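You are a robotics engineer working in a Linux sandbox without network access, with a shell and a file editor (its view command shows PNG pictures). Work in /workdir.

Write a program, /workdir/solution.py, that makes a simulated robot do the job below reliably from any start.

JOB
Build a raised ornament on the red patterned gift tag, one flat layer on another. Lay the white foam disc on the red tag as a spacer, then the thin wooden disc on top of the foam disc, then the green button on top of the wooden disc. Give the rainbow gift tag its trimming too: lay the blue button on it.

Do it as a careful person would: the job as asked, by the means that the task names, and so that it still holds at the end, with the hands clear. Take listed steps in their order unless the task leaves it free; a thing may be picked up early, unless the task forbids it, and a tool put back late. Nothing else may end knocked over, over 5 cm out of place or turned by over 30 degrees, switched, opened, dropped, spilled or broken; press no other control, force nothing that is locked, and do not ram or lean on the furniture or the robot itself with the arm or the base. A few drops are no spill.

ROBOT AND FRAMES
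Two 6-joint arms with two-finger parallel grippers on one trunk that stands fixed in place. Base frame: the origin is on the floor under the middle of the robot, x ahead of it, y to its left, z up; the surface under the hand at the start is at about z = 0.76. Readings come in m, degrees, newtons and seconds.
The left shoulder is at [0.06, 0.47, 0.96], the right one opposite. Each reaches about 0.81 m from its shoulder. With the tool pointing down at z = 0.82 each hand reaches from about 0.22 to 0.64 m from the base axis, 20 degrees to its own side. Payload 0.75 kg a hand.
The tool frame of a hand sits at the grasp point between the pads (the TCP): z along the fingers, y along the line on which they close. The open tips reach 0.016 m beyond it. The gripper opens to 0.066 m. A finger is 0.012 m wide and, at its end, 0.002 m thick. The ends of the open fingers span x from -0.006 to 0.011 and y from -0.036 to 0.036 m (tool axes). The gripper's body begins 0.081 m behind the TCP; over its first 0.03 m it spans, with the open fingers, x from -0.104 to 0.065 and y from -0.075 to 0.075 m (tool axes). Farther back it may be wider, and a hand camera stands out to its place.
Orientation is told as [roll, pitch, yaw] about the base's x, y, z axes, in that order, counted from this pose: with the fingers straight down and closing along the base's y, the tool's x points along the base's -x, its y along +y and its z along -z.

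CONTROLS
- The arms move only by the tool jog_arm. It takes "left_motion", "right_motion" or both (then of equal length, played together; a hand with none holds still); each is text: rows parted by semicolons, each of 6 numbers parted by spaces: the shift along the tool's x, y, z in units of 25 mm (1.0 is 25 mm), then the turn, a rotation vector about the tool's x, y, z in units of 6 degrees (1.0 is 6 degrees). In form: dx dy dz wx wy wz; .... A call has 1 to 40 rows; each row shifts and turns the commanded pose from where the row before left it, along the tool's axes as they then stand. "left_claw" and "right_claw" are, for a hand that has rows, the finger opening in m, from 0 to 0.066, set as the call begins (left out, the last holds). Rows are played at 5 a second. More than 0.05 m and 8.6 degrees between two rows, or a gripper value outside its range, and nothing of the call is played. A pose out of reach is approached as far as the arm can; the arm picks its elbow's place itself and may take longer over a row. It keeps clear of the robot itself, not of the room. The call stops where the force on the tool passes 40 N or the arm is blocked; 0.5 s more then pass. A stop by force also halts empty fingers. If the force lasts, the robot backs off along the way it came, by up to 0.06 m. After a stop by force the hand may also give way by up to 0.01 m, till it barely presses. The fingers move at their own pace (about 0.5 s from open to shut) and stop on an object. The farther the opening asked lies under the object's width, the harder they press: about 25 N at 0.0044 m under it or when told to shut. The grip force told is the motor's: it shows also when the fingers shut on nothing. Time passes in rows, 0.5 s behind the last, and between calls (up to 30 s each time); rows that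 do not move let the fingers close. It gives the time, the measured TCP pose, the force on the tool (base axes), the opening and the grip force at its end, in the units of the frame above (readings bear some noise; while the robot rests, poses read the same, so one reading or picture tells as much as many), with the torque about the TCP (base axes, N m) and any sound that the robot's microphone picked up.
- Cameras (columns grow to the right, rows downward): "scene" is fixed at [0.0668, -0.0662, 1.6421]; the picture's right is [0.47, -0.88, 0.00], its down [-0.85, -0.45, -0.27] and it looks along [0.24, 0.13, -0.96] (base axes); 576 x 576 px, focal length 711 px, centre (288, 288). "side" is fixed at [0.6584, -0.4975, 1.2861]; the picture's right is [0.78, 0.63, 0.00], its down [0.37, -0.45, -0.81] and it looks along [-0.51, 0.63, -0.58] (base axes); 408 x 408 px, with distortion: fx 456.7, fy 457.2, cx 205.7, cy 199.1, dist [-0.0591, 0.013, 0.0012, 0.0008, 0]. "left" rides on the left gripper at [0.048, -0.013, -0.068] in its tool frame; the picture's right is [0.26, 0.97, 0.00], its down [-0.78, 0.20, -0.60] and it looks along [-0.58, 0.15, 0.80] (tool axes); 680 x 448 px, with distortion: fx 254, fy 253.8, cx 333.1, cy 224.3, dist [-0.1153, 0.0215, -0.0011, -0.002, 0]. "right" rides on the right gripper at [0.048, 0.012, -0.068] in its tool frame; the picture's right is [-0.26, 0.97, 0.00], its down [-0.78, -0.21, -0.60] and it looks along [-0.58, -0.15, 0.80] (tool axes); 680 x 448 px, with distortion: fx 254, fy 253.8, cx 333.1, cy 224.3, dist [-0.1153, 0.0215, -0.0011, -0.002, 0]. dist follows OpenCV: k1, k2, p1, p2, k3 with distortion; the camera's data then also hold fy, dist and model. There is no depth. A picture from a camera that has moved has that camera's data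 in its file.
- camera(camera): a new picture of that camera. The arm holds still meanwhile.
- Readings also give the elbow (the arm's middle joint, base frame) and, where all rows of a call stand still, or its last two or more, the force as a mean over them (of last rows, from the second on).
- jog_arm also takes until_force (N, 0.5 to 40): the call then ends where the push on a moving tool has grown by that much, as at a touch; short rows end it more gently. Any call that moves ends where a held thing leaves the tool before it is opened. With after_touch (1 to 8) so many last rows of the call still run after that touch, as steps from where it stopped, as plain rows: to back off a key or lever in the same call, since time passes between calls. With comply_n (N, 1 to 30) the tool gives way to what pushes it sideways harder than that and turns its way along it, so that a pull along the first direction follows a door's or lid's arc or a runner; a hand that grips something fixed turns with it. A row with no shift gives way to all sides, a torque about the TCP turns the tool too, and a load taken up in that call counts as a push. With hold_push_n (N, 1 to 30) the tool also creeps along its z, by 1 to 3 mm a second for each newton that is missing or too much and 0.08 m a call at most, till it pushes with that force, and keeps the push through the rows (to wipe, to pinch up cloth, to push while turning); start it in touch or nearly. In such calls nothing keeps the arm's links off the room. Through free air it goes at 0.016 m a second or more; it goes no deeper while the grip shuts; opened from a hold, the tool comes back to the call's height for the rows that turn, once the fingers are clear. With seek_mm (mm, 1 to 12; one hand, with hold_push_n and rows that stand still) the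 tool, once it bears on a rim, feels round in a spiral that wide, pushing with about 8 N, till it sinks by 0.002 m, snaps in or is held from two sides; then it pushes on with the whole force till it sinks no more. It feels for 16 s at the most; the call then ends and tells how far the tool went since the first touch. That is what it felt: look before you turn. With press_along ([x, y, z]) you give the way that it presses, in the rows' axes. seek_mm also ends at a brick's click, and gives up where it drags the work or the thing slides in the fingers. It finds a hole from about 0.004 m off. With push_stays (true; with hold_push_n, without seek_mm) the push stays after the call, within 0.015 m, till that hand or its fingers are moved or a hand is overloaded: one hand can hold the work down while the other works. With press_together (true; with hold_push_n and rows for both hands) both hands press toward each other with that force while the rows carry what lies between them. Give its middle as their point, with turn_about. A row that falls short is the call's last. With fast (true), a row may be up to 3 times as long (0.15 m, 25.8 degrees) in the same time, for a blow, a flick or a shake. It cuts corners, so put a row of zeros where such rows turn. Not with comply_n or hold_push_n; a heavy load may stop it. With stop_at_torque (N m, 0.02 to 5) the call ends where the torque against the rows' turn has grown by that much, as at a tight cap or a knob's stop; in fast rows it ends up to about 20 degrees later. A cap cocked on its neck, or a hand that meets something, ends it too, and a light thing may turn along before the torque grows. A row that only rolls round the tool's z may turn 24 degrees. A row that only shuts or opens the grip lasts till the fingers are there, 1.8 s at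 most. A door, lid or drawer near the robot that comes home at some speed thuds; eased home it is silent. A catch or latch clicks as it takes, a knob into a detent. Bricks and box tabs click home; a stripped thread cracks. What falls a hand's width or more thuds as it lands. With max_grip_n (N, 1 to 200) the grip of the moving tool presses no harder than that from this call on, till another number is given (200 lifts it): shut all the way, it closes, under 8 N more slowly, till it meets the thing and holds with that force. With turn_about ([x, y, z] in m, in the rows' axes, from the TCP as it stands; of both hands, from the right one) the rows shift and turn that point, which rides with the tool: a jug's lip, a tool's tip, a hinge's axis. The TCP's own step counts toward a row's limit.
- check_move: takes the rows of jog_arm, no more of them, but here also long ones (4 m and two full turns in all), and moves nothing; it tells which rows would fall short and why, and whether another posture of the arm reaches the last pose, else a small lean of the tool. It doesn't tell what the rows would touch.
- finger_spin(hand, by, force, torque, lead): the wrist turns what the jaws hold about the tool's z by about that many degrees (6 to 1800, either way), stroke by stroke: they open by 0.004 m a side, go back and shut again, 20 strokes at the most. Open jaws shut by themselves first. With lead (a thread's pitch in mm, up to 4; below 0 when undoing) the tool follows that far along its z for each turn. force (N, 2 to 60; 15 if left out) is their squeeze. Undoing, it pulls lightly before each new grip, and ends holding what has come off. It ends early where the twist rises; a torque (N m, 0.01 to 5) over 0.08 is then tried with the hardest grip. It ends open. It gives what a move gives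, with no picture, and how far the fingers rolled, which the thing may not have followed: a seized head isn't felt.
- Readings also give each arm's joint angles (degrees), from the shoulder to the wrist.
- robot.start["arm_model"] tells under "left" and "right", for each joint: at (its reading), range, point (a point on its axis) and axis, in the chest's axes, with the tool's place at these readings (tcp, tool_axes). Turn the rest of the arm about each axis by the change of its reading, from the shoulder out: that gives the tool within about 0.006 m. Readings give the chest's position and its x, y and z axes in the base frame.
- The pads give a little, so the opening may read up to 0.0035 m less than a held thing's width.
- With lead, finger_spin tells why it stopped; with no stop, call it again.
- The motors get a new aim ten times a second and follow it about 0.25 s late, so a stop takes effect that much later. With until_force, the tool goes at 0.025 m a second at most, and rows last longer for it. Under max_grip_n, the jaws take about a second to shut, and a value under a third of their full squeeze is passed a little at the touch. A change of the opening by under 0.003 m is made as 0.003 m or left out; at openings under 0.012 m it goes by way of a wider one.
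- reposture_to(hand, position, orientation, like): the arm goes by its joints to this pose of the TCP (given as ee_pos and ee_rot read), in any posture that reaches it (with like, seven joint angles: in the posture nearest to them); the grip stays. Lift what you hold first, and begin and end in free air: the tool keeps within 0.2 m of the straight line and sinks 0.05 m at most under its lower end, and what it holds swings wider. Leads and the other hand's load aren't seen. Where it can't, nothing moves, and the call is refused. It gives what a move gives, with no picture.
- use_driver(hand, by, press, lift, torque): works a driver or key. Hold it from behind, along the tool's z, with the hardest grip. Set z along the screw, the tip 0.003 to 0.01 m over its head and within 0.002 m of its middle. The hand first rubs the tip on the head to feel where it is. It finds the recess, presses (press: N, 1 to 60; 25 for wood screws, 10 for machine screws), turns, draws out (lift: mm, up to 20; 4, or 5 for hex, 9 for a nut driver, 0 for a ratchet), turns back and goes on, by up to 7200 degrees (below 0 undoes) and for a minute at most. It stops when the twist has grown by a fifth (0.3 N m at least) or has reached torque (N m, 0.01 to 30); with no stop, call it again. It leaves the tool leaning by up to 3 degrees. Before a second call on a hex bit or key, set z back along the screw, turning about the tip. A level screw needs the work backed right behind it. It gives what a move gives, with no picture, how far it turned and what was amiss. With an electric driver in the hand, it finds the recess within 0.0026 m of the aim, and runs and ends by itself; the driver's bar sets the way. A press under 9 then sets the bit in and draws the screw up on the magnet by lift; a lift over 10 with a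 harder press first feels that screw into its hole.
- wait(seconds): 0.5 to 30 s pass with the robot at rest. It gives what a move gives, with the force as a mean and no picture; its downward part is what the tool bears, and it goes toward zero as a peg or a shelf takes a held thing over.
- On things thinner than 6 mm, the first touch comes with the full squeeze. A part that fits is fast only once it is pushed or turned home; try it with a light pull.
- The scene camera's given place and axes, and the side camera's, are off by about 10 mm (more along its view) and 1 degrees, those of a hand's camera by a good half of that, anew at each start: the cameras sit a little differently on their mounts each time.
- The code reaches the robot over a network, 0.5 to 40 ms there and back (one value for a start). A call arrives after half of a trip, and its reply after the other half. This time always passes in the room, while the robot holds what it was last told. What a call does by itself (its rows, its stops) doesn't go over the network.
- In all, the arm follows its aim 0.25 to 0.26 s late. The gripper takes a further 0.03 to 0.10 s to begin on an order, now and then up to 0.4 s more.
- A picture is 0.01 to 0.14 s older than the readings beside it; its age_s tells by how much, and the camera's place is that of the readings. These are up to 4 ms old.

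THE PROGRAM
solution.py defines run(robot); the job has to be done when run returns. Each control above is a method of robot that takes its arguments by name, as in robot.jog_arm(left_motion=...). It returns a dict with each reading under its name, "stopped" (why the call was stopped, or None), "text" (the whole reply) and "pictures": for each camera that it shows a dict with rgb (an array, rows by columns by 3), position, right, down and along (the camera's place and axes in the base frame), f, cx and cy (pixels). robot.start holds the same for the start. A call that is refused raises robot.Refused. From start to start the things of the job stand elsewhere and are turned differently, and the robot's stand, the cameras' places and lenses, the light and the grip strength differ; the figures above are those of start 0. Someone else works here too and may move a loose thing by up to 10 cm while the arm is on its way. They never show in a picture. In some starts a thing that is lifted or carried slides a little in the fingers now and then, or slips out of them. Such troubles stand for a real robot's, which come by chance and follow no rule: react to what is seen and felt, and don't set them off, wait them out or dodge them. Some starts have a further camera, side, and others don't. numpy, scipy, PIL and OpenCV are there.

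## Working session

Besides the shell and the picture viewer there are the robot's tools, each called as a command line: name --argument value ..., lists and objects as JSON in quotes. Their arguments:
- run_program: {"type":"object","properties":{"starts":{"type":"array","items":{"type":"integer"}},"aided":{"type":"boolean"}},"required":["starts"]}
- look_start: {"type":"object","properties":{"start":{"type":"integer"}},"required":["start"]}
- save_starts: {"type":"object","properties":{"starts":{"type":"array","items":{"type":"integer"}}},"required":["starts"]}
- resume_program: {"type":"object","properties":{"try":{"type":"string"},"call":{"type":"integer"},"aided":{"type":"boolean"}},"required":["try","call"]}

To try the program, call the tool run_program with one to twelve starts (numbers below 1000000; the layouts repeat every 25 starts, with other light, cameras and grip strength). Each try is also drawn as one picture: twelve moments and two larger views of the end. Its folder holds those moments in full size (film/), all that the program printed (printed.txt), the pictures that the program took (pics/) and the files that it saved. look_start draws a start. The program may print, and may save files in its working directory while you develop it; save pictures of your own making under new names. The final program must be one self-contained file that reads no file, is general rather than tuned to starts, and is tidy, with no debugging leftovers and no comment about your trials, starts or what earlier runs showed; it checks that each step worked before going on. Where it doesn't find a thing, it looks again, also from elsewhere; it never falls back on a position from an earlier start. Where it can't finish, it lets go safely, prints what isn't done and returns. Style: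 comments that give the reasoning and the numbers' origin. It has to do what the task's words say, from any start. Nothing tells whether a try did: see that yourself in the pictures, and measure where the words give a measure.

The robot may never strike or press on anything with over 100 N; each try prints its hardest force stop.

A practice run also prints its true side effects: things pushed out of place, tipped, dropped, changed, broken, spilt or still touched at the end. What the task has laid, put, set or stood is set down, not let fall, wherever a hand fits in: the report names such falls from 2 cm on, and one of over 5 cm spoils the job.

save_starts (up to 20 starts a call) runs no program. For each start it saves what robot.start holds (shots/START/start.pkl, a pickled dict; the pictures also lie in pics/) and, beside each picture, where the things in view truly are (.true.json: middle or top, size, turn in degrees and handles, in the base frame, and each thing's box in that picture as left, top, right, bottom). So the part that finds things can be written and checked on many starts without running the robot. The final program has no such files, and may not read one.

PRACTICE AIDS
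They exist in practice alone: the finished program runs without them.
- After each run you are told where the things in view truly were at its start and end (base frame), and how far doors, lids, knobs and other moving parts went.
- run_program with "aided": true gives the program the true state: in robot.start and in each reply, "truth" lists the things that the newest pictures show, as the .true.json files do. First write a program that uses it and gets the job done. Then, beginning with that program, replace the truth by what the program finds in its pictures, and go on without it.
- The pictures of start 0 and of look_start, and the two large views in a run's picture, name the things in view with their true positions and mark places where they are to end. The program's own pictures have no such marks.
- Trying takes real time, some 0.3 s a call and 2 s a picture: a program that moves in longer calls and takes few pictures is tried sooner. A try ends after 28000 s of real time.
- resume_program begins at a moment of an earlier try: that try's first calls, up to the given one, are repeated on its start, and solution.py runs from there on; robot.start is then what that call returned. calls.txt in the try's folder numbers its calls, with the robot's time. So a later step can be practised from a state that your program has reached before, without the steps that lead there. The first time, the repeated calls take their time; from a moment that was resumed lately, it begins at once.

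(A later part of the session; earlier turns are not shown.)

run_program --starts '[100000,100101,100202,100303,100404,100505,100606,100707,100808,100909,101010,101111]' --aided false

```text
start 100000: the program ran to its end; ended at 268 s after 170 calls; force stops 0; side effects: none; picture: runs/032_start100000/film.png
truly, at the start (base frame, m): spare dauber foam middle [0.439, 0.065, 0.763], turned 106.0 degrees; red gift tag middle [0.298, -0.08, 0.76], turned -168.0 degrees; wooden disc middle [0.374, 0.045, 0.762], turned 102.0 degrees; green button middle [0.443, -0.172, 0.761], turned 140.0 degrees; blue button middle [0.458, 0.105, 0.761], turned 61.0 degrees; rainbow gift tag middle [0.324, 0.184, 0.761], turned -41.0 degrees; gem picker pen middle [0.561, -0.26, 0.765], turned 83.0 degrees; tweezer leg middle [0.571, -0.313, 0.764], turned to -0.0 degrees (shut 0.0, open 5.0); steel tweezers middle [0.562, -0.318, 0.764], turned 177.0 degrees; glue cap middle [0.665, -0.24, 0.77], turned -90.0 degrees; craft mat middle [0.665, 0.0, 0.761], turned -90.0 degrees; green blank tag middle [0.555, 0.462, 0.76], turned -96.0 degrees; craft glue bottle middle [0.724, -0.03, 0.774], turned -90.0 degrees; gold glitter word middle [0.72, -0.15, 0.763], turned -90.0 degrees; white blank tag middle [0.705, 0.268, 0.76], turned -87.0 degrees; gold gem box lid middle [0.673, -0.375, 0.776], turned to -0.0 degrees (shut 0.0, open 150.0)
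truly, at the end (base frame, m): spare dauber foam middle [0.3, -0.08, 0.764], turned 90.0 degrees; red gift tag middle [0.298, -0.08, 0.76], turned -168.0 degrees; wooden disc middle [0.3, -0.08, 0.769], turned 88.0 degrees; green button middle [0.3, -0.082, 0.773], turned 161.0 degrees; blue button middle [0.323, 0.185, 0.764], turned 57.0 degrees; rainbow gift tag middle [0.324, 0.184, 0.761], turned -41.0 degrees; steel tweezers middle [0.562, -0.318, 0.764], turned 177.0 degrees; tweezer leg middle [0.571, -0.313, 0.764], turned to -0.0 degrees (shut 0.0, open 5.0); gem picker pen middle [0.561, -0.26, 0.765], turned 83.0 degrees; gold gem box lid middle [0.673, -0.375, 0.776], turned to -0.0 degrees (shut 0.0, open 150.0); gold gem box middle [0.675, -0.375, 0.768], turned -104.0 degrees; embossing folder lid middle [0.589, -0.704, 0.798], turned to -0.0 degrees (shut 0.0, open 115.0); press bed middle [0.59, -0.705, 0.791], slid to 0.0 (shut 0.0, open 0.21); brown blank tag middle [0.708, 0.418, 0.76], turned -88.0 degrees; cream blank tag middle [0.7, 0.342, 0.76], turned -94.0 degrees; glue cap middle [0.665, -0.24, 0.77], turned -90.0 degrees
truly, parts that move: tweezer leg turns from 0 (shut) to 5 (open) degrees: -0 at the start, -0 to -0 on the way, -0 at the end; gold gem box lid turns from 0 (shut) to 150 (open) degrees: -0 at the start, -0 to -0 on the way, -0 at the end; embossing folder lid turns from 0 (shut) to 115 (open) degrees: -0 at the start, -0 to -0 on the way, -0 at the end; press bed slides from 0 (shut) to 210 (open) mm: 0 at the start, 0 to 0 on the way, 0 at the end; silver gem box lid turns from 0 (shut) to 150 (open) degrees: -0 at the start, -0 to -0 on the way, -0 at the end

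start 100101: the program ran to its end; ended at 297 s after 183 calls; force stops 0; side effects: none; picture: runs/032_start100101/film.png
truly, at the start (base frame, m): spare dauber foam middle [0.347, -0.129, 0.763], turned 45.0 degrees; red gift tag middle [0.388, -0.039, 0.76], turned -75.0 degrees; wooden disc middle [0.454, 0.029, 0.762], turned -105.0 degrees; green button middle [0.374, -0.167, 0.761], turned -53.0 degrees; blue button middle [0.408, 0.135, 0.761], turned 120.0 degrees; rainbow gift tag middle [0.307, 0.16, 0.761], turned -170.0 degrees; gem picker pen middle [0.561, -0.31, 0.765], turned 83.0 degrees; tweezer leg middle [0.571, -0.363, 0.764], turned to -0.0 degrees (shut 0.0, open 5.0); steel tweezers middle [0.562, -0.368, 0.764], turned 177.0 degrees; glue cap middle [0.665, -0.29, 0.77], turned -90.0 degrees; craft mat middle [0.665, -0.05, 0.761], turned -90.0 degrees; craft glue bottle middle [0.724, -0.08, 0.774], turned -90.0 degrees; gold glitter word middle [0.72, -0.2, 0.763], turned -90.0 degrees; gold gem box lid middle [0.673, -0.425, 0.776], turned to -0.0 degrees (shut 0.0, open 150.0); white blank tag middle [0.705, 0.218, 0.76], turned -87.0 degrees; gold gem box middle [0.675, -0.425, 0.768], turned -104.0 degrees
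truly, at the end (base frame, m): spare dauber foam middle [0.387, -0.043, 0.764], turned 47.0 degrees; red gift tag middle [0.388, -0.039, 0.76], turned -75.0 degrees; wooden disc middle [0.388, -0.043, 0.769], turned -114.0 degrees; green button middle [0.389, -0.044, 0.773], turned -45.0 degrees; blue button middle [0.308, 0.16, 0.764], turned 113.0 degrees; rainbow gift tag middle [0.307, 0.16, 0.761], turned -170.0 degrees; steel tweezers middle [0.562, -0.368, 0.764], turned 177.0 degrees; tweezer leg middle [0.571, -0.363, 0.764], turned to -0.0 degrees (shut 0.0, open 5.0); gem picker pen middle [0.561, -0.31, 0.765], turned 83.0 degrees; gold gem box lid middle [0.673, -0.425, 0.776], turned to -0.0 degrees (shut 0.0, open 150.0); gold gem box middle [0.675, -0.425, 0.768], turned -104.0 degrees; glue cap middle [0.665, -0.29, 0.77], turned -90.0 degrees; brown blank tag middle [0.708, 0.368, 0.76], turned -88.0 degrees; cream blank tag middle [0.7, 0.292, 0.76], turned -94.0 degrees; triangular gem tray middle [0.735, -0.343, 0.764], turned -78.0 degrees; silver gem box lid middle [0.743, -0.428, 0.776], turned to -0.0 degrees (shut 0.0, open 150.0)
truly, parts that move: tweezer leg turns from 0 (shut) to 5 (open) degrees: -0 at the start, -0 to -0 on the way, -0 at the end; gold gem box lid turns from 0 (shut) to 150 (open) degrees: -0 at the start, -0 to -0 on the way, -0 at the end; silver gem box lid turns from 0 (shut) to 150 (open) degrees: -0 at the start, -0 to -0 on the way, -0 at the end

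start 100202: the program ran to its end; ended at 312 s after 201 calls; force stops 0; side effects: none; picture: runs/032_start100202/film.png
truly, at the start (base frame, m): spare dauber foam middle [0.415, -0.086, 0.763], turned -138.0 degrees; red gift tag middle [0.383, 0.026, 0.76], turned 15.0 degrees; wooden disc middle [0.504, 0.07, 0.762], turned -114.0 degrees; green button middle [0.466, -0.135, 0.761], turned -114.0 degrees; blue button middle [0.488, 0.133, 0.761], turned 63.0 degrees; rainbow gift tag middle [0.333, 0.198, 0.761], turned 127.0 degrees; gem picker pen middle [0.612, -0.259, 0.765], turned 83.0 degrees; green blank tag middle [0.605, 0.462, 0.76], turned -96.0 degrees; tweezer leg middle [0.621, -0.313, 0.764], turned to -0.0 degrees (shut 0.0, open 5.0); steel tweezers middle [0.612, -0.317, 0.764], turned 177.0 degrees; craft mat middle [0.715, 0.0, 0.761], turned -90.0 degrees; white blank tag middle [0.755, 0.268, 0.76], turned -87.0 degrees
truly, at the end (base frame, m): spare dauber foam middle [0.381, 0.021, 0.764], turned -133.0 degrees; red gift tag middle [0.383, 0.025, 0.76], turned 15.0 degrees; wooden disc middle [0.382, 0.021, 0.769], turned -126.0 degrees; green button middle [0.38, 0.019, 0.773], turned -98.0 degrees; blue button middle [0.401, 0.168, 0.764], turned 61.0 degrees; rainbow gift tag middle [0.401, 0.168, 0.761], turned 115.0 degrees; steel tweezers middle [0.612, -0.317, 0.764], turned 177.0 degrees; tweezer leg middle [0.621, -0.313, 0.764], turned to -0.0 degrees (shut 0.0, open 5.0); gem picker pen middle [0.612, -0.259, 0.765], turned 83.0 degrees; gold gem box lid middle [0.723, -0.375, 0.776], turned to -0.0 degrees (shut 0.0, open 150.0); gold gem box middle [0.725, -0.375, 0.768], turned -104.0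 degrees; embossing folder lid middle [0.639, -0.704, 0.798], turned to -0.0 degrees (shut 0.0, open 115.0); press bed middle [0.64, -0.705, 0.791], slid to 0.0 (shut 0.0, open 0.21)
truly, parts that move: tweezer leg turns from 0 (shut) to 5 (open) degrees: -0 at the start, -0 to -0 on the way, -0 at the end; gold gem box lid turns from 0 (shut) to 150 (open) degrees: -0 at the start, -0 to -0 on the way, -0 at the end; embossing folder lid turns from 0 (shut) to 115 (open) degrees: -0 at the start, -0 to -0 on the way, -0 at the end; press bed slides from 0 (shut) to 210 (open) mm: 0 at the start, 0 to 0 on the way, 0 at the end

start 100303: the program ran to its end; ended at 296 s after 182 calls; force stops 0; side effects: none; picture: runs/032_start100303/film.png
truly, at the start (base frame, m): spare dauber foam middle [0.449, -0.176, 0.763], turned 21.0 degrees; red gift tag middle [0.345, -0.067, 0.76], turned -25.0 degrees; wooden disc middle [0.43, -0.091, 0.762], turned 139.0 degrees; green button middle [0.38, -0.211, 0.761], turned 96.0 degrees; blue button middle [0.503, 0.142, 0.761], turned -22.0 degrees; rainbow gift tag middle [0.344, 0.088, 0.761], turned -41.0 degrees; gem picker pen middle [0.611, -0.36, 0.765], turned 83.0 degrees; tweezer leg middle [0.621, -0.413, 0.764], turned to -0.0 degrees (shut 0.0, open 5.0); steel tweezers middle [0.612, -0.418, 0.764], turned 177.0 degrees; green blank tag middle [0.605, 0.362, 0.76], turned -96.0 degrees; glue cap middle [0.715, -0.34, 0.77], turned -90.0 degrees; craft mat middle [0.715, -0.1, 0.761], turned -90.0 degrees; white blank tag middle [0.755, 0.168, 0.76], turned -87.0 degrees; craft glue bottle middle [0.774, -0.13, 0.774], turned -90.0 degrees; gold glitter word middle [0.77,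 -0.25, 0.763], turned -90.0 degrees; cream blank tag middle [0.75, 0.242, 0.76], turned -94.0 degrees
truly, at the end (base frame, m): spare dauber foam middle [0.345, -0.067, 0.764], turned 33.0 degrees; red gift tag middle [0.345, -0.067, 0.76], turned -24.0 degrees; wooden disc middle [0.346, -0.068, 0.769], turned 148.0 degrees; green button middle [0.346, -0.069, 0.773], turned 111.0 degrees; blue button middle [0.346, 0.089, 0.764], turned -40.0 degrees; rainbow gift tag middle [0.345, 0.089, 0.761], turned -41.0 degrees; blue blank tag middle [0.61, 0.438, 0.76], turned -85.0 degrees; green blank tag middle [0.605, 0.362, 0.76], turned -96.0 degrees; steel tweezers middle [0.612, -0.418, 0.764], turned 177.0 degrees; tweezer leg middle [0.621, -0.413, 0.764], turned to -0.0 degrees (shut 0.0, open 5.0); gem picker pen middle [0.611, -0.36, 0.765], turned 83.0 degrees; gold gem box lid middle [0.723, -0.475, 0.776], turned to -0.0 degrees (shut 0.0, open 150.0); glue cap middle [0.715, -0.34, 0.77], turned -90.0 degrees; gold gem box middle [0.725, -0.475, 0.768], turned -104.0 degrees
truly, parts that move: tweezer leg turns from 0 (shut) to 5 (open) degrees: -0 at the start, -0 to -0 on the way, -0 at the end; gold gem box lid turns from 0 (shut) to 150 (open) degrees: -0 at the start, -0 to -0 on the way, -0 at the end
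A move failed: stopped in row 5 (left hand): the held thing left the tool; the commanded pose is now the measured one.

start 100404: the program ran to its end; ended at 292 s after 197 calls; force stops 0; side effects: none; picture: runs/032_start100404/film.png
truly, at the start (base frame, m): spare dauber foam middle [0.489, -0.035, 0.763], turned -12.0 degrees; red gift tag middle [0.392, -0.167, 0.76], turned 122.0 degrees; wooden disc middle [0.398, -0.088, 0.762], turned -96.0 degrees; green button middle [0.511, -0.166, 0.761], turned -34.0 degrees; blue button middle [0.422, 0.072, 0.761], turned -61.0 degrees; rainbow gift tag middle [0.344, 0.072, 0.761], turned 37.0 degrees; gem picker pen middle [0.612, -0.359, 0.765], turned 83.0 degrees; tweezer leg middle [0.621, -0.413, 0.764], turned to -0.0 degrees (shut 0.0, open 5.0); steel tweezers middle [0.612, -0.417, 0.764], turned 177.0 degrees; craft mat middle [0.715, -0.1, 0.761], turned -90.0 degrees
truly, at the end (base frame, m): spare dauber foam middle [0.392, -0.17, 0.764], turned -14.0 degrees; red gift tag middle [0.392, -0.167, 0.76], turned 122.0 degrees; wooden disc middle [0.392, -0.17, 0.769], turned -102.0 degrees; green button middle [0.391, -0.171, 0.773], turned -28.0 degrees; blue button middle [0.342, 0.074, 0.764], turned -69.0 degrees; rainbow gift tag middle [0.344, 0.072, 0.761], turned 37.0 degrees; blue blank tag middle [0.61, 0.438, 0.76], turned -85.0 degrees; green blank tag middle [0.605, 0.362, 0.76], turned -96.0 degrees; gem picker pen middle [0.612, -0.359, 0.765], turned 83.0 degrees; steel tweezers middle [0.612, -0.417, 0.764], turned 177.0 degrees; tweezer leg middle [0.621, -0.413, 0.764], turned to -0.0 degrees (shut 0.0, open 5.0); embossing heat tool middle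 [0.609, 0.637, 0.787], turned -82.0 degrees; gold gem box lid middle [0.723, -0.475, 0.776], turned to -0.0 degrees (shut 0.0, open 150.0); glue cap middle [0.715, -0.34, 0.77], turned -90.0 degrees; pink ink pad lid middle [0.735, 0.41, 0.774], turned -86.0 degrees; gold gem box middle [0.725, -0.475, 0.768], turned -104.0 degrees
truly, parts that move: tweezer leg turns from 0 (shut) to 5 (open) degrees: -0 at the start, -0 to -0 on the way, -0 at the end; gold gem box lid turns from 0 (shut) to 150 (open) degrees: -0 at the start, -0 to -0 on the way, -0 at the end

start 100505: the program ran to its end; ended at 284 s after 181 calls; force stops 0; side effects: none; picture: runs/032_start100505/film.png
truly, at the start (base frame, m): spare dauber foam middle [0.449, -0.116, 0.763], turned -129.0 degrees; red gift tag middle [0.356, -0.099, 0.76], turned -152.0 degrees; wooden disc middle [0.437, 0.051, 0.762], turned 156.0 degrees; green button middle [0.342, -0.212, 0.761], turned 50.0 degrees; blue button middle [0.42, 0.201, 0.761], turned -9.0 degrees; rainbow gift tag middle [0.31, 0.173, 0.761], turned -48.0 degrees; gem picker pen middle [0.561, -0.31, 0.765], turned 83.0 degrees; tweezer leg middle [0.571, -0.363, 0.764], turned to -0.0 degrees (shut 0.0, open 5.0); steel tweezers middle [0.562, -0.368, 0.764], turned 177.0 degrees; green blank tag middle [0.555, 0.412, 0.76], turned -96.0 degrees; glue cap middle [0.665, -0.29, 0.77], turned -90.0 degrees; white blank tag middle [0.705, 0.218, 0.76], turned -87.0 degrees; cream blank tag middle [0.7, 0.292, 0.76], turned -94.0 degrees; craft mat middle [0.665, -0.05, 0.761], turned -90.0 degrees; clear mounting tape middle [0.726, 0.149, 0.765], turned -90.0 degrees; vellum backing middle [0.72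, 0.06, 0.762], turned -90.0 degrees
truly, at the end (base frame, m): spare dauber foam middle [0.356, -0.099, 0.764], turned -120.0 degrees; red gift tag middle [0.356, -0.099, 0.76], turned -152.0 degrees; wooden disc middle [0.357, -0.097, 0.769], turned 152.0 degrees; green button middle [0.357, -0.097, 0.773], turned 59.0 degrees; blue button middle [0.311, 0.175, 0.764], turned -22.0 degrees; rainbow gift tag middle [0.31, 0.173, 0.761], turned -48.0 degrees; green blank tag middle [0.555, 0.412, 0.76], turned -96.0 degrees; blue blank tag middle [0.56, 0.488, 0.76], turned -85.0 degrees; steel tweezers middle [0.562, -0.368, 0.764], turned 177.0 degrees; tweezer leg middle [0.571, -0.363, 0.764], turned to -0.0 degrees (shut 0.0, open 5.0); gem picker pen middle [0.561, -0.31, 0.765], turned 83.0 degrees; gold gem box lid middle [0.673, -0.425, 0.776], turned to -0.0 degrees (shut 0.0, open 150.0); embossing heat tool middle [0.559, 0.687, 0.787], turned -82.0 degrees; gold gem box middle [0.675, -0.425, 0.768], turned -104.0 degrees; pink ink pad lid middle [0.685, 0.46, 0.774], turned -86.0 degrees; pink ink pad middle [0.685, 0.46, 0.767], turned -86.0 degrees
truly, parts that move: tweezer leg turns from 0 (shut) to 5 (open) degrees: -0 at the start, -0 to -0 on the way, -0 at the end; gold gem box lid turns from 0 (shut) to 150 (open) degrees: -0 at the start, -0 to -0 on the way, -0 at the end

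start 100606: the program ran to its end; ended at 249 s after 154 calls; force stops 0; side effects: none; picture: runs/032_start100606/film.png
truly, at the start (base frame, m): spare dauber foam middle [0.402, -0.031, 0.763], turned 160.0 degrees; red gift tag middle [0.293, -0.106, 0.76], turned -25.0 degrees; wooden disc middle [0.391, -0.164, 0.762], turned 146.0 degrees; green button middle [0.372, -0.202, 0.761], turned 78.0 degrees; blue button middle [0.41, 0.03, 0.761], turned -23.0 degrees; rainbow gift tag middle [0.261, 0.038, 0.761], turned -79.0 degrees; gem picker pen middle [0.561, -0.36, 0.765], turned 83.0 degrees; tweezer leg middle [0.571, -0.413, 0.764], turned to -0.0 degrees (shut 0.0, open 5.0); craft mat middle [0.665, -0.1, 0.761], turned -90.0 degrees; glue cap middle [0.665, -0.34, 0.77], turned -90.0 degrees; green blank tag middle [0.555, 0.362, 0.76], turned -96.0 degrees; craft glue bottle middle [0.724, -0.13, 0.774], turned -90.0 degrees; gold glitter word middle [0.72, -0.25, 0.763], turned -90.0 degrees; white blank tag middle [0.705, 0.168, 0.76], turned -87.0 degrees; cream blank tag middle [0.7, 0.242, 0.76], turned -94.0 degrees; clear mounting tape middle [0.726, 0.099, 0.765], turned -90.0 degrees
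truly, at the end (base frame, m): spare dauber foam middle [0.292, -0.106, 0.764], turned 170.0 degrees; red gift tag middle [0.293, -0.106, 0.76], turned -25.0 degrees; wooden disc middle [0.292, -0.108, 0.769], turned 160.0 degrees; green button middle [0.292, -0.11, 0.773], turned 97.0 degrees; blue button middle [0.263, 0.041, 0.764], turned -36.0 degrees; rainbow gift tag middle [0.261, 0.038, 0.761], turned -79.0 degrees; blue blank tag middle [0.56, 0.438, 0.76], turned -85.0 degrees; green blank tag middle [0.555, 0.362, 0.76], turned -96.0 degrees; steel tweezers middle [0.562, -0.418, 0.764], turned 177.0 degrees; tweezer leg middle [0.571, -0.413, 0.764], turned to -0.0 degrees (shut 0.0, open 5.0); gem picker pen middle [0.561, -0.36, 0.765], turned 83.0 degrees; gold gem box lid middle [0.673, -0.475, 0.776], turned to -0.0 degrees (shut 0.0, open 150.0); glue cap middle [0.665, -0.34, 0.77], turned -90.0 degrees; gold gem box middle [0.675, -0.475, 0.768], turned -104.0 degrees; pink ink pad lid middle [0.685, 0.41, 0.774], turned -86.0 degrees; pink ink pad middle [0.685, 0.41, 0.767], turned -86.0 degrees
truly, parts that move: tweezer leg turns from 0 (shut) to 5 (open) degrees: -0 at the start, -0 to -0 on the way, -0 at the end; gold gem box lid turns from 0 (shut) to 150 (open) degrees: -0 at the start, -0 to -0 on the way, -0 at the end; silver gem box lid turns from 0 (shut) to 150 (open) degrees: -0 at the start, -0 to -0 on the way, -0 at the end

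start 100707: the program ran to its end; ended at 285 s after 181 calls; force stops 0; side effects: none; picture: runs/032_start100707/film.png
truly, at the start (base frame, m): spare dauber foam middle [0.336, -0.043, 0.763], turned 151.0 degrees; red gift tag middle [0.364, -0.166, 0.76], turned 38.0 degrees; wooden disc middle [0.406, -0.073, 0.762], turned 116.0 degrees; green button middle [0.447, -0.198, 0.761], turned 40.0 degrees; blue button middle [0.422, -0.041, 0.761], turned -119.0 degrees; rainbow gift tag middle [0.366, 0.045, 0.761], turned -46.0 degrees; gem picker pen middle [0.561, -0.31, 0.765], turned 83.0 degrees; tweezer leg middle [0.571, -0.363, 0.764], turned to -0.0 degrees (shut 0.0, open 5.0); steel tweezers middle [0.562, -0.368, 0.764], turned 177.0 degrees; glue cap middle [0.665, -0.29, 0.77], turned -90.0 degrees; gold gem box lid middle [0.673, -0.425, 0.776], turned to -0.0 degrees (shut 0.0, open 150.0); gold gem box middle [0.675, -0.425, 0.768], turned -104.0 degrees; triangular gem tray middle [0.735, -0.343, 0.764], turned -78.0 degrees; silver gem box lid middle [0.743, -0.428, 0.776], turned to -0.0 degrees (shut 0.0, open 150.0); gold glitter word middle [0.72, -0.2, 0.763], turned -90.0 degrees; silver gem box middle [0.745, -0.428, 0.768], turned -84.0 degrees
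truly, at the end (base frame, m): spare dauber foam middle [0.364, -0.167, 0.764], turned 143.0 degrees; red gift tag middle [0.364, -0.166, 0.76], turned 38.0 degrees; wooden disc middle [0.363, -0.167, 0.769], turned 112.0 degrees; green button middle [0.363, -0.169, 0.773], turned 56.0 degrees; blue button middle [0.365, 0.043, 0.764], turned -107.0 degrees; rainbow gift tag middle [0.366, 0.045, 0.761], turned -46.0 degrees; green blank tag middle [0.555, 0.412, 0.76], turned -96.0 degrees; blue blank tag middle [0.56, 0.488, 0.76], turned -85.0 degrees; steel tweezers middle [0.562, -0.368, 0.764], turned 177.0 degrees; tweezer leg middle [0.571, -0.363, 0.764], turned to -0.0 degrees (shut 0.0, open 5.0); gem picker pen middle [0.561, -0.31, 0.765], turned 83.0 degrees; gold gem box lid middle [0.673, -0.425, 0.776], turned to -0.0 degrees (shut 0.0, open 150.0); embossing heat tool middle [0.559, 0.687, 0.787], turned -82.0 degrees; gold gem box middle [0.675, -0.425, 0.768], turned -104.0 degrees; pink ink pad lid middle [0.685, 0.46, 0.774], turned -86.0 degrees; pink ink pad middle [0.685, 0.46, 0.767], turned -86.0 degrees
truly, parts that move: tweezer leg turns from 0 (shut) to 5 (open) degrees: -0 at the start, -0 to -0 on the way, -0 at the end; gold gem box lid turns from 0 (shut) to 150 (open) degrees: -0 at the start, -0 to -0 on the way, -0 at the end; silver gem box lid turns from 0 (shut) to 150 (open) degrees: -0 at the start, -0 to -0 on the way, -0 at the end

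start 100808: the program ran to its end; ended at 278 s after 172 calls; force stops 0; side effects: none; picture: runs/032_start100808/film.png
truly, at the start (base frame, m): spare dauber foam middle [0.449, -0.046, 0.763], turned 162.0 degrees; red gift tag middle [0.341, -0.019, 0.76], turned -90.0 degrees; wooden disc middle [0.455, -0.002, 0.762], turned -164.0 degrees; green button middle [0.467, -0.132, 0.761], turned 104.0 degrees; blue button middle [0.451, 0.172, 0.761], turned 104.0 degrees; rainbow gift tag middle [0.314, 0.12, 0.761], turned -179.0 degrees; gem picker pen middle [0.611, -0.31, 0.765], turned 83.0 degrees; tweezer leg middle [0.621, -0.363, 0.764], turned to -0.0 degrees (shut 0.0, open 5.0)
truly, at the end (base frame, m): spare dauber foam middle [0.343, -0.016, 0.764], turned 169.0 degrees; red gift tag middle [0.341, -0.019, 0.76], turned -90.0 degrees; wooden disc middle [0.343, -0.017, 0.769], turned -155.0 degrees; green button middle [0.344, -0.017, 0.773], turned 123.0 degrees; blue button middle [0.317, 0.123, 0.764], turned 87.0 degrees; rainbow gift tag middle [0.314, 0.12, 0.761], turned -179.0 degrees; steel tweezers middle [0.612, -0.368, 0.764], turned 177.0 degrees; tweezer leg middle [0.621, -0.363, 0.764], turned to -0.0 degrees (shut 0.0, open 5.0); gem picker pen middle [0.611, -0.31, 0.765], turned 83.0 degrees; gold gem box lid middle [0.723, -0.425, 0.776], turned to -0.0 degrees (shut 0.0, open 150.0); gold gem box middle [0.725, -0.425, 0.768], turned -104.0 degrees; glue cap middle [0.715, -0.29, 0.77], turned -90.0 degrees
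truly, parts that move: tweezer leg turns from 0 (shut) to 5 (open) degrees: -0 at the start, -0 to -0 on the way, -0 at the end; heat tool switch slides from 0 (shut) to 10 (open) mm: -0 at the start, -0 to -0 on the way, -0 at the end; gold gem box lid turns from 0 (shut) to 150 (open) degrees: -0 at the start, -0 to -0 on the way, -0 at the end

start 100909: the program ran to its end; ended at 264 s after 160 calls; force stops 0; side effects: none; picture: runs/032_start100909/film.png
truly, at the start (base frame, m): spare dauber foam middle [0.404, -0.002, 0.763], turned -83.0 degrees; red gift tag middle [0.28, -0.07, 0.76], turned 69.0 degrees; wooden disc middle [0.462, 0.026, 0.762], turned -99.0 degrees; green button middle [0.429, -0.122, 0.761], turned -144.0 degrees; blue button middle [0.429, 0.182, 0.761], turned 20.0 degrees; rainbow gift tag middle [0.286, 0.106, 0.761], turned 154.0 degrees; green blank tag middle [0.555, 0.412, 0.76], turned -96.0 degrees; gem picker pen middle [0.561, -0.31, 0.765], turned 83.0 degrees; tweezer leg middle [0.571, -0.363, 0.764], turned to -0.0 degrees (shut 0.0, open 5.0); steel tweezers middle [0.562, -0.368, 0.764], turned 177.0 degrees; craft mat middle [0.665, -0.05, 0.761], turned -90.0 degrees; blue blank tag middle [0.56, 0.488, 0.76], turned -85.0 degrees; white blank tag middle [0.705, 0.218, 0.76], turned -87.0 degrees; cream blank tag middle [0.7, 0.292, 0.76], turned -94.0 degrees; glue cap middle [0.665, -0.29, 0.77], turned -90.0 degrees; craft glue bottle middle [0.724, -0.08, 0.774], turned -90.0 degrees
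truly, at the end (base frame, m): spare dauber foam middle [0.282, -0.072, 0.764], turned -93.0 degrees; red gift tag middle [0.28, -0.07, 0.76], turned 69.0 degrees; wooden disc middle [0.281, -0.072, 0.769], turned -119.0 degrees; green button middle [0.282, -0.074, 0.773], turned -127.0 degrees; blue button middle [0.289, 0.107, 0.764], turned 0.0 degrees; rainbow gift tag middle [0.286, 0.105, 0.761], turned 154.0 degrees; steel tweezers middle [0.562, -0.368, 0.764], turned 177.0 degrees; tweezer leg middle [0.571, -0.363, 0.764], turned to -0.0 degrees (shut 0.0, open 5.0); gem picker pen middle [0.561, -0.31, 0.765], turned 83.0 degrees; gold gem box lid middle [0.673, -0.425, 0.776], turned to -0.0 degrees (shut 0.0, open 150.0); gold gem box middle [0.675, -0.425, 0.768], turned -104.0 degrees; glue cap middle [0.665, -0.29, 0.77], turned -90.0 degrees; triangular gem tray middle [0.735, -0.343, 0.764], turned -78.0 degrees; silver gem box lid middle [0.743, -0.428, 0.776], turned to -0.0 degrees (shut 0.0, open 150.0); silver gem box middle [0.745, -0.428, 0.768], turned -84.0 degrees; embossing folder lid middle [0.589, -0.754, 0.798], turned to -0.0 degrees (shut 0.0, open 115.0)
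truly, parts that move: tweezer leg turns from 0 (shut) to 5 (open) degrees: -0 at the start, -0 to -0 on the way, -0 at the end; gold gem box lid turns from 0 (shut) to 150 (open) degrees: -0 at the start, -0 to -0 on the way, -0 at the end; silver gem box lid turns from 0 (shut) to 150 (open) degrees: -0 at the start, -0 to -0 on the way, -0 at the end; embossing folder lid turns from 0 (shut) to 115 (open) degrees: -0 at the start, -0 to -0 on the way, -0 at the end

start 101010: the program ran to its end; ended at 272 s after 176 calls; force stops 0; side effects: none; picture: runs/032_start101010/film.png
truly, at the start (base frame, m): spare dauber foam middle [0.428, -0.001, 0.763], turned 166.0 degrees; red gift tag middle [0.326, -0.063, 0.76], turned -168.0 degrees; wooden disc middle [0.459, -0.1, 0.762], turned 43.0 degrees; green button middle [0.407, -0.181, 0.761], turned 110.0 degrees; blue button middle [0.397, 0.2, 0.761], turned -83.0 degrees; rainbow gift tag middle [0.398, 0.12, 0.761], turned -102.0 degrees; gem picker pen middle [0.561, -0.31, 0.765], turned 83.0 degrees; tweezer leg middle [0.571, -0.363, 0.764], turned to -0.0 degrees (shut 0.0, open 5.0); steel tweezers middle [0.562, -0.368, 0.764], turned 177.0 degrees; glue cap middle [0.665, -0.29, 0.77], turned -90.0 degrees; craft mat middle [0.665, -0.05, 0.761], turned -90.0 degrees; craft glue bottle middle [0.724, -0.08, 0.774], turned -90.0 degrees; gold glitter word middle [0.72, -0.2, 0.763], turned -90.0 degrees; gold gem box lid middle [0.673, -0.425, 0.776], turned to -0.0 degrees (shut 0.0, open 150.0); gold gem box middle [0.675, -0.425, 0.768], turned -104.0 degrees; triangular gem tray middle [0.735, -0.343, 0.764], turned -78.0 degrees
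truly, at the end (base frame, m): spare dauber foam middle [0.329, -0.06, 0.764], turned 170.0 degrees; red gift tag middle [0.326, -0.063, 0.76], turned -168.0 degrees; wooden disc middle [0.33, -0.061, 0.769], turned 57.0 degrees; green button middle [0.33, -0.061, 0.773], turned 127.0 degrees; blue button middle [0.401, 0.12, 0.764], turned -90.0 degrees; rainbow gift tag middle [0.398, 0.12, 0.761], turned -102.0 degrees; steel tweezers middle [0.562, -0.368, 0.764], turned 177.0 degrees; tweezer leg middle [0.571, -0.363, 0.764], turned to -0.0 degrees (shut 0.0, open 5.0); gem picker pen middle [0.561, -0.31, 0.765], turned 83.0 degrees; gold gem box lid middle [0.673, -0.425, 0.776], turned to -0.0 degrees (shut 0.0, open 150.0); gold gem box middle [0.675, -0.425, 0.768], turned -104.0 degrees; glue cap middle [0.665, -0.29, 0.77], turned -90.0 degrees; cream blank tag middle [0.7, 0.292, 0.76], turned -94.0 degrees; triangular gem tray middle [0.735, -0.343, 0.764], turned -78.0 degrees; embossing folder lid middle [0.589, -0.754, 0.798], turned to -0.0 degrees (shut 0.0, open 115.0); silver gem box lid middle [0.743, -0.428, 0.776], turned to -0.0 degrees (shut 0.0, open 150.0)
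truly, parts that move: tweezer leg turns from 0 (shut) to 5 (open) degrees: -0 at the start, -0 to -0 on the way, -0 at the end; gold gem box lid turns from 0 (shut) to 150 (open) degrees: -0 at the start, -0 to -0 on the way, -0 at the end; silver gem box lid turns from 0 (shut) to 150 (open) degrees: -0 at the start, -0 to -0 on the way, -0 at the end; embossing folder lid turns from 0 (shut) to 115 (open) degrees: -0 at the start, -0 to -0 on the way, -0 at the end

start 101111: the program ran to its end; ended at 273 s after 164 calls; force stops 0; side effects: none; picture: runs/032_start101111/film.png
truly, at the start (base frame, m): spare dauber foam middle [0.46, -0.063, 0.763], turned 84.0 degrees; red gift tag middle [0.292, -0.079, 0.76], turned 98.0 degrees; wooden disc middle [0.39, 0.0, 0.762], turned 122.0 degrees; green button middle [0.397, -0.219, 0.761], turned -19.0 degrees; blue button middle [0.434, 0.031, 0.761], turned 64.0 degrees; rainbow gift tag middle [0.252, 0.03, 0.761], turned 95.0 degrees; gem picker pen middle [0.562, -0.309, 0.765], turned 83.0 degrees; tweezer leg middle [0.571, -0.363, 0.764], turned to -0.0 degrees (shut 0.0, open 5.0); steel tweezers middle [0.562, -0.367, 0.764], turned 177.0 degrees; glue cap middle [0.665, -0.29, 0.77], turned -90.0 degrees; gold gem box lid middle [0.673, -0.425, 0.776], turned to -0.0 degrees (shut 0.0, open 150.0); gold gem box middle [0.675, -0.425, 0.768], turned -104.0 degrees; triangular gem tray middle [0.735, -0.343, 0.764], turned -78.0 degrees; silver gem box lid middle [0.743, -0.428, 0.776], turned to -0.0 degrees (shut 0.0, open 150.0); silver gem box middle [0.745, -0.428, 0.768], turned -84.0 degrees; hole punch lever middle [0.768, -0.513, 0.805], turned to -0.0 degrees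 (shut 0.0, open 21.0)
truly, at the end (base frame, m): spare dauber foam middle [0.291, -0.081, 0.764], turned 97.0 degrees; red gift tag middle [0.292, -0.079, 0.76], turned 98.0 degrees; wooden disc middle [0.291, -0.081, 0.769], turned 126.0 degrees; green button middle [0.289, -0.083, 0.773], turned 4.0 degrees; blue button middle [0.251, 0.033, 0.764], turned 46.0 degrees; rainbow gift tag middle [0.252, 0.03, 0.761], turned 95.0 degrees; green blank tag middle [0.555, 0.412, 0.76], turned -96.0 degrees; blue blank tag middle [0.56, 0.488, 0.76], turned -85.0 degrees; steel tweezers middle [0.562, -0.367, 0.764], turned 177.0 degrees; tweezer leg middle [0.571, -0.363, 0.764], turned to -0.0 degrees (shut 0.0, open 5.0); gem picker pen middle [0.562, -0.309, 0.765], turned 83.0 degrees; gold gem box lid middle [0.673, -0.425, 0.776], turned to -0.0 degrees (shut 0.0, open 150.0); pink ink pad lid middle [0.685, 0.46, 0.774], turned -86.0 degrees; gold gem box middle [0.675, -0.425, 0.768], turned -104.0 degrees; pink ink pad middle [0.685, 0.46, 0.767], turned -86.0 degrees; brown blank tag middle [0.708, 0.368, 0.76], turned -88.0 degrees
truly, parts that move: tweezer leg turns from 0 (shut) to 5 (open) degrees: -0 at the start, -0 to -0 on the way, -0 at the end; gold gem box lid turns from 0 (shut) to 150 (open) degrees: -0 at the start, -0 to -0 on the way, -0 at the end; silver gem box lid turns from 0 (shut) to 150 (open) degrees: -0 at the start, -0 to -0 on the way, -0 at the end; hole punch lever turns from 0 (shut) to 21 (open) degrees: -0 at the start, -0 to -0 on the way, -0 at the end; embossing folder lid turns from 0 (shut) to 115 (open) degrees: -0 at the start, -0 to -0 on the way, -0 at the end; press bed slides from 0 (shut) to 210 (open) mm: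 0 at the start, 0 to 0 on the way, 0 at the end
```

```bash
cd /workdir && md5sum solution.py dev/final_v2.py && for d in runs/032_*; do echo "$d: $(cat $d/printed.txt | tr '\n' ' ' | cut -c1-300)"; done; ls runs/032_start100303
```

```text
89e203f6f301150bdfc6339e864b1233  solution.py
89e203f6f301150bdfc6339e864b1233  dev/final_v2.py
runs/032_start100000: 
runs/032_start100101: 
runs/032_start100202: 
runs/032_start100303: A move failed: stopped in row 5 (left hand): the held thing left the tool; the commanded pose is now the measured one. 
runs/032_start100404: 
runs/032_start100505: 
runs/032_start100606: 
runs/032_start100707: 
runs/032_start100808: 
runs/032_start100909: 
runs/032_start101010: 
runs/032_start101111: 
calls.txt
film
film.png
pics
printed.txt
solution.py
```

View /workdir/runs/032_start100303/film.png

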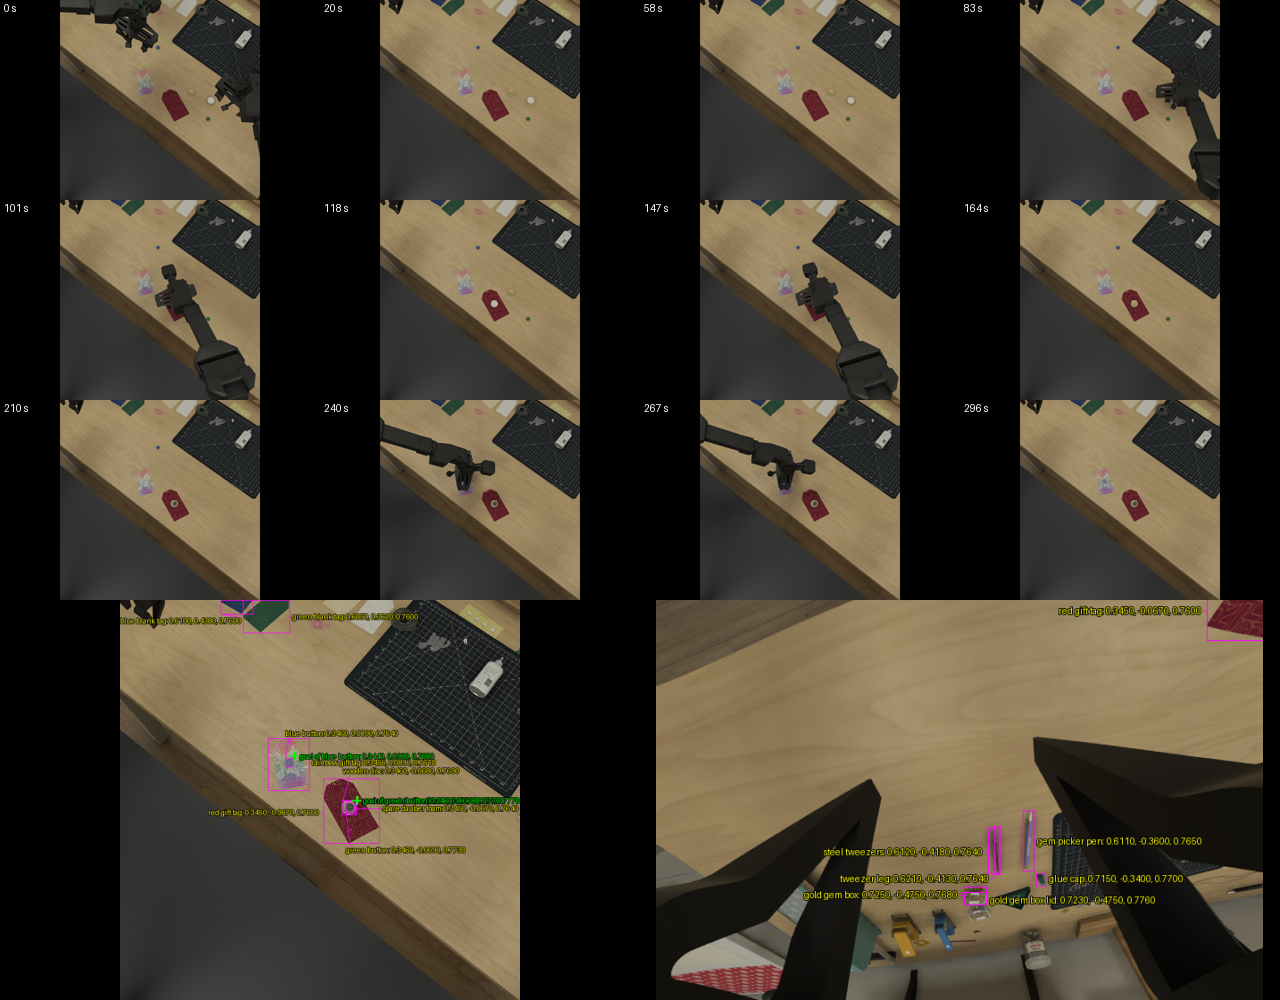

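```bash
cd /workdir && sed -n 128,182p runs/032_start100303/calls.txt | cut -c1-170
```

```text
128 221.1 s jog_arm
129 223.0 s jog_arm
130 224.8 s jog_arm
131 224.8 s camera
132 225.9 s jog_arm
133 226.6 s jog_arm
134 227.4 s jog_arm
135 228.1 s jog_arm
136 228.8 s jog_arm
137 230.2 s jog_arm
138 231.5 s jog_arm
139 232.8 s jog_arm
140 234.2 s jog_arm
141 235.5 s jog_arm
142 239.3 s jog_arm
143 239.3 s camera
144 239.7 s camera
145 242.7 s jog_arm
146 244.6 s jog_arm
147 246.2 s jog_arm
148 247.9 s jog_arm
149 252.7 s jog_arm
150 252.7 s camera
151 260.1 s jog_arm
152 261.8 s jog_arm
153 261.8 s camera
154 264.1 s jog_arm
155 264.1 s camera
156 265.2 s jog_arm
157 266.0 s jog_arm
158 266.7 s jog_arm
159 267.4 s jog_arm
160 268.2 s jog_arm
161 268.9 s jog_arm
162 270.2 s jog_arm
163 271.6 s jog_arm
164 272.9 s jog_arm
165 274.2 s jog_arm
166 275.6 s jog_arm
167 276.9 s jog_arm
168 276.9 s camera
169 277.3 s camera
170 280.1 s jog_arm
171 281.8 s jog_arm
172 282.5 s jog_arm
173 283.3 s jog_arm
174 284.0 s jog_arm
175 284.7 s jog_arm
176 286.1 s jog_arm
177 287.0 s jog_arm
178 288.5 s jog_arm
179 288.6 s camera
180 290.7 s jog_arm
181 295.5 s jog_arm
182 295.5 s camera
```

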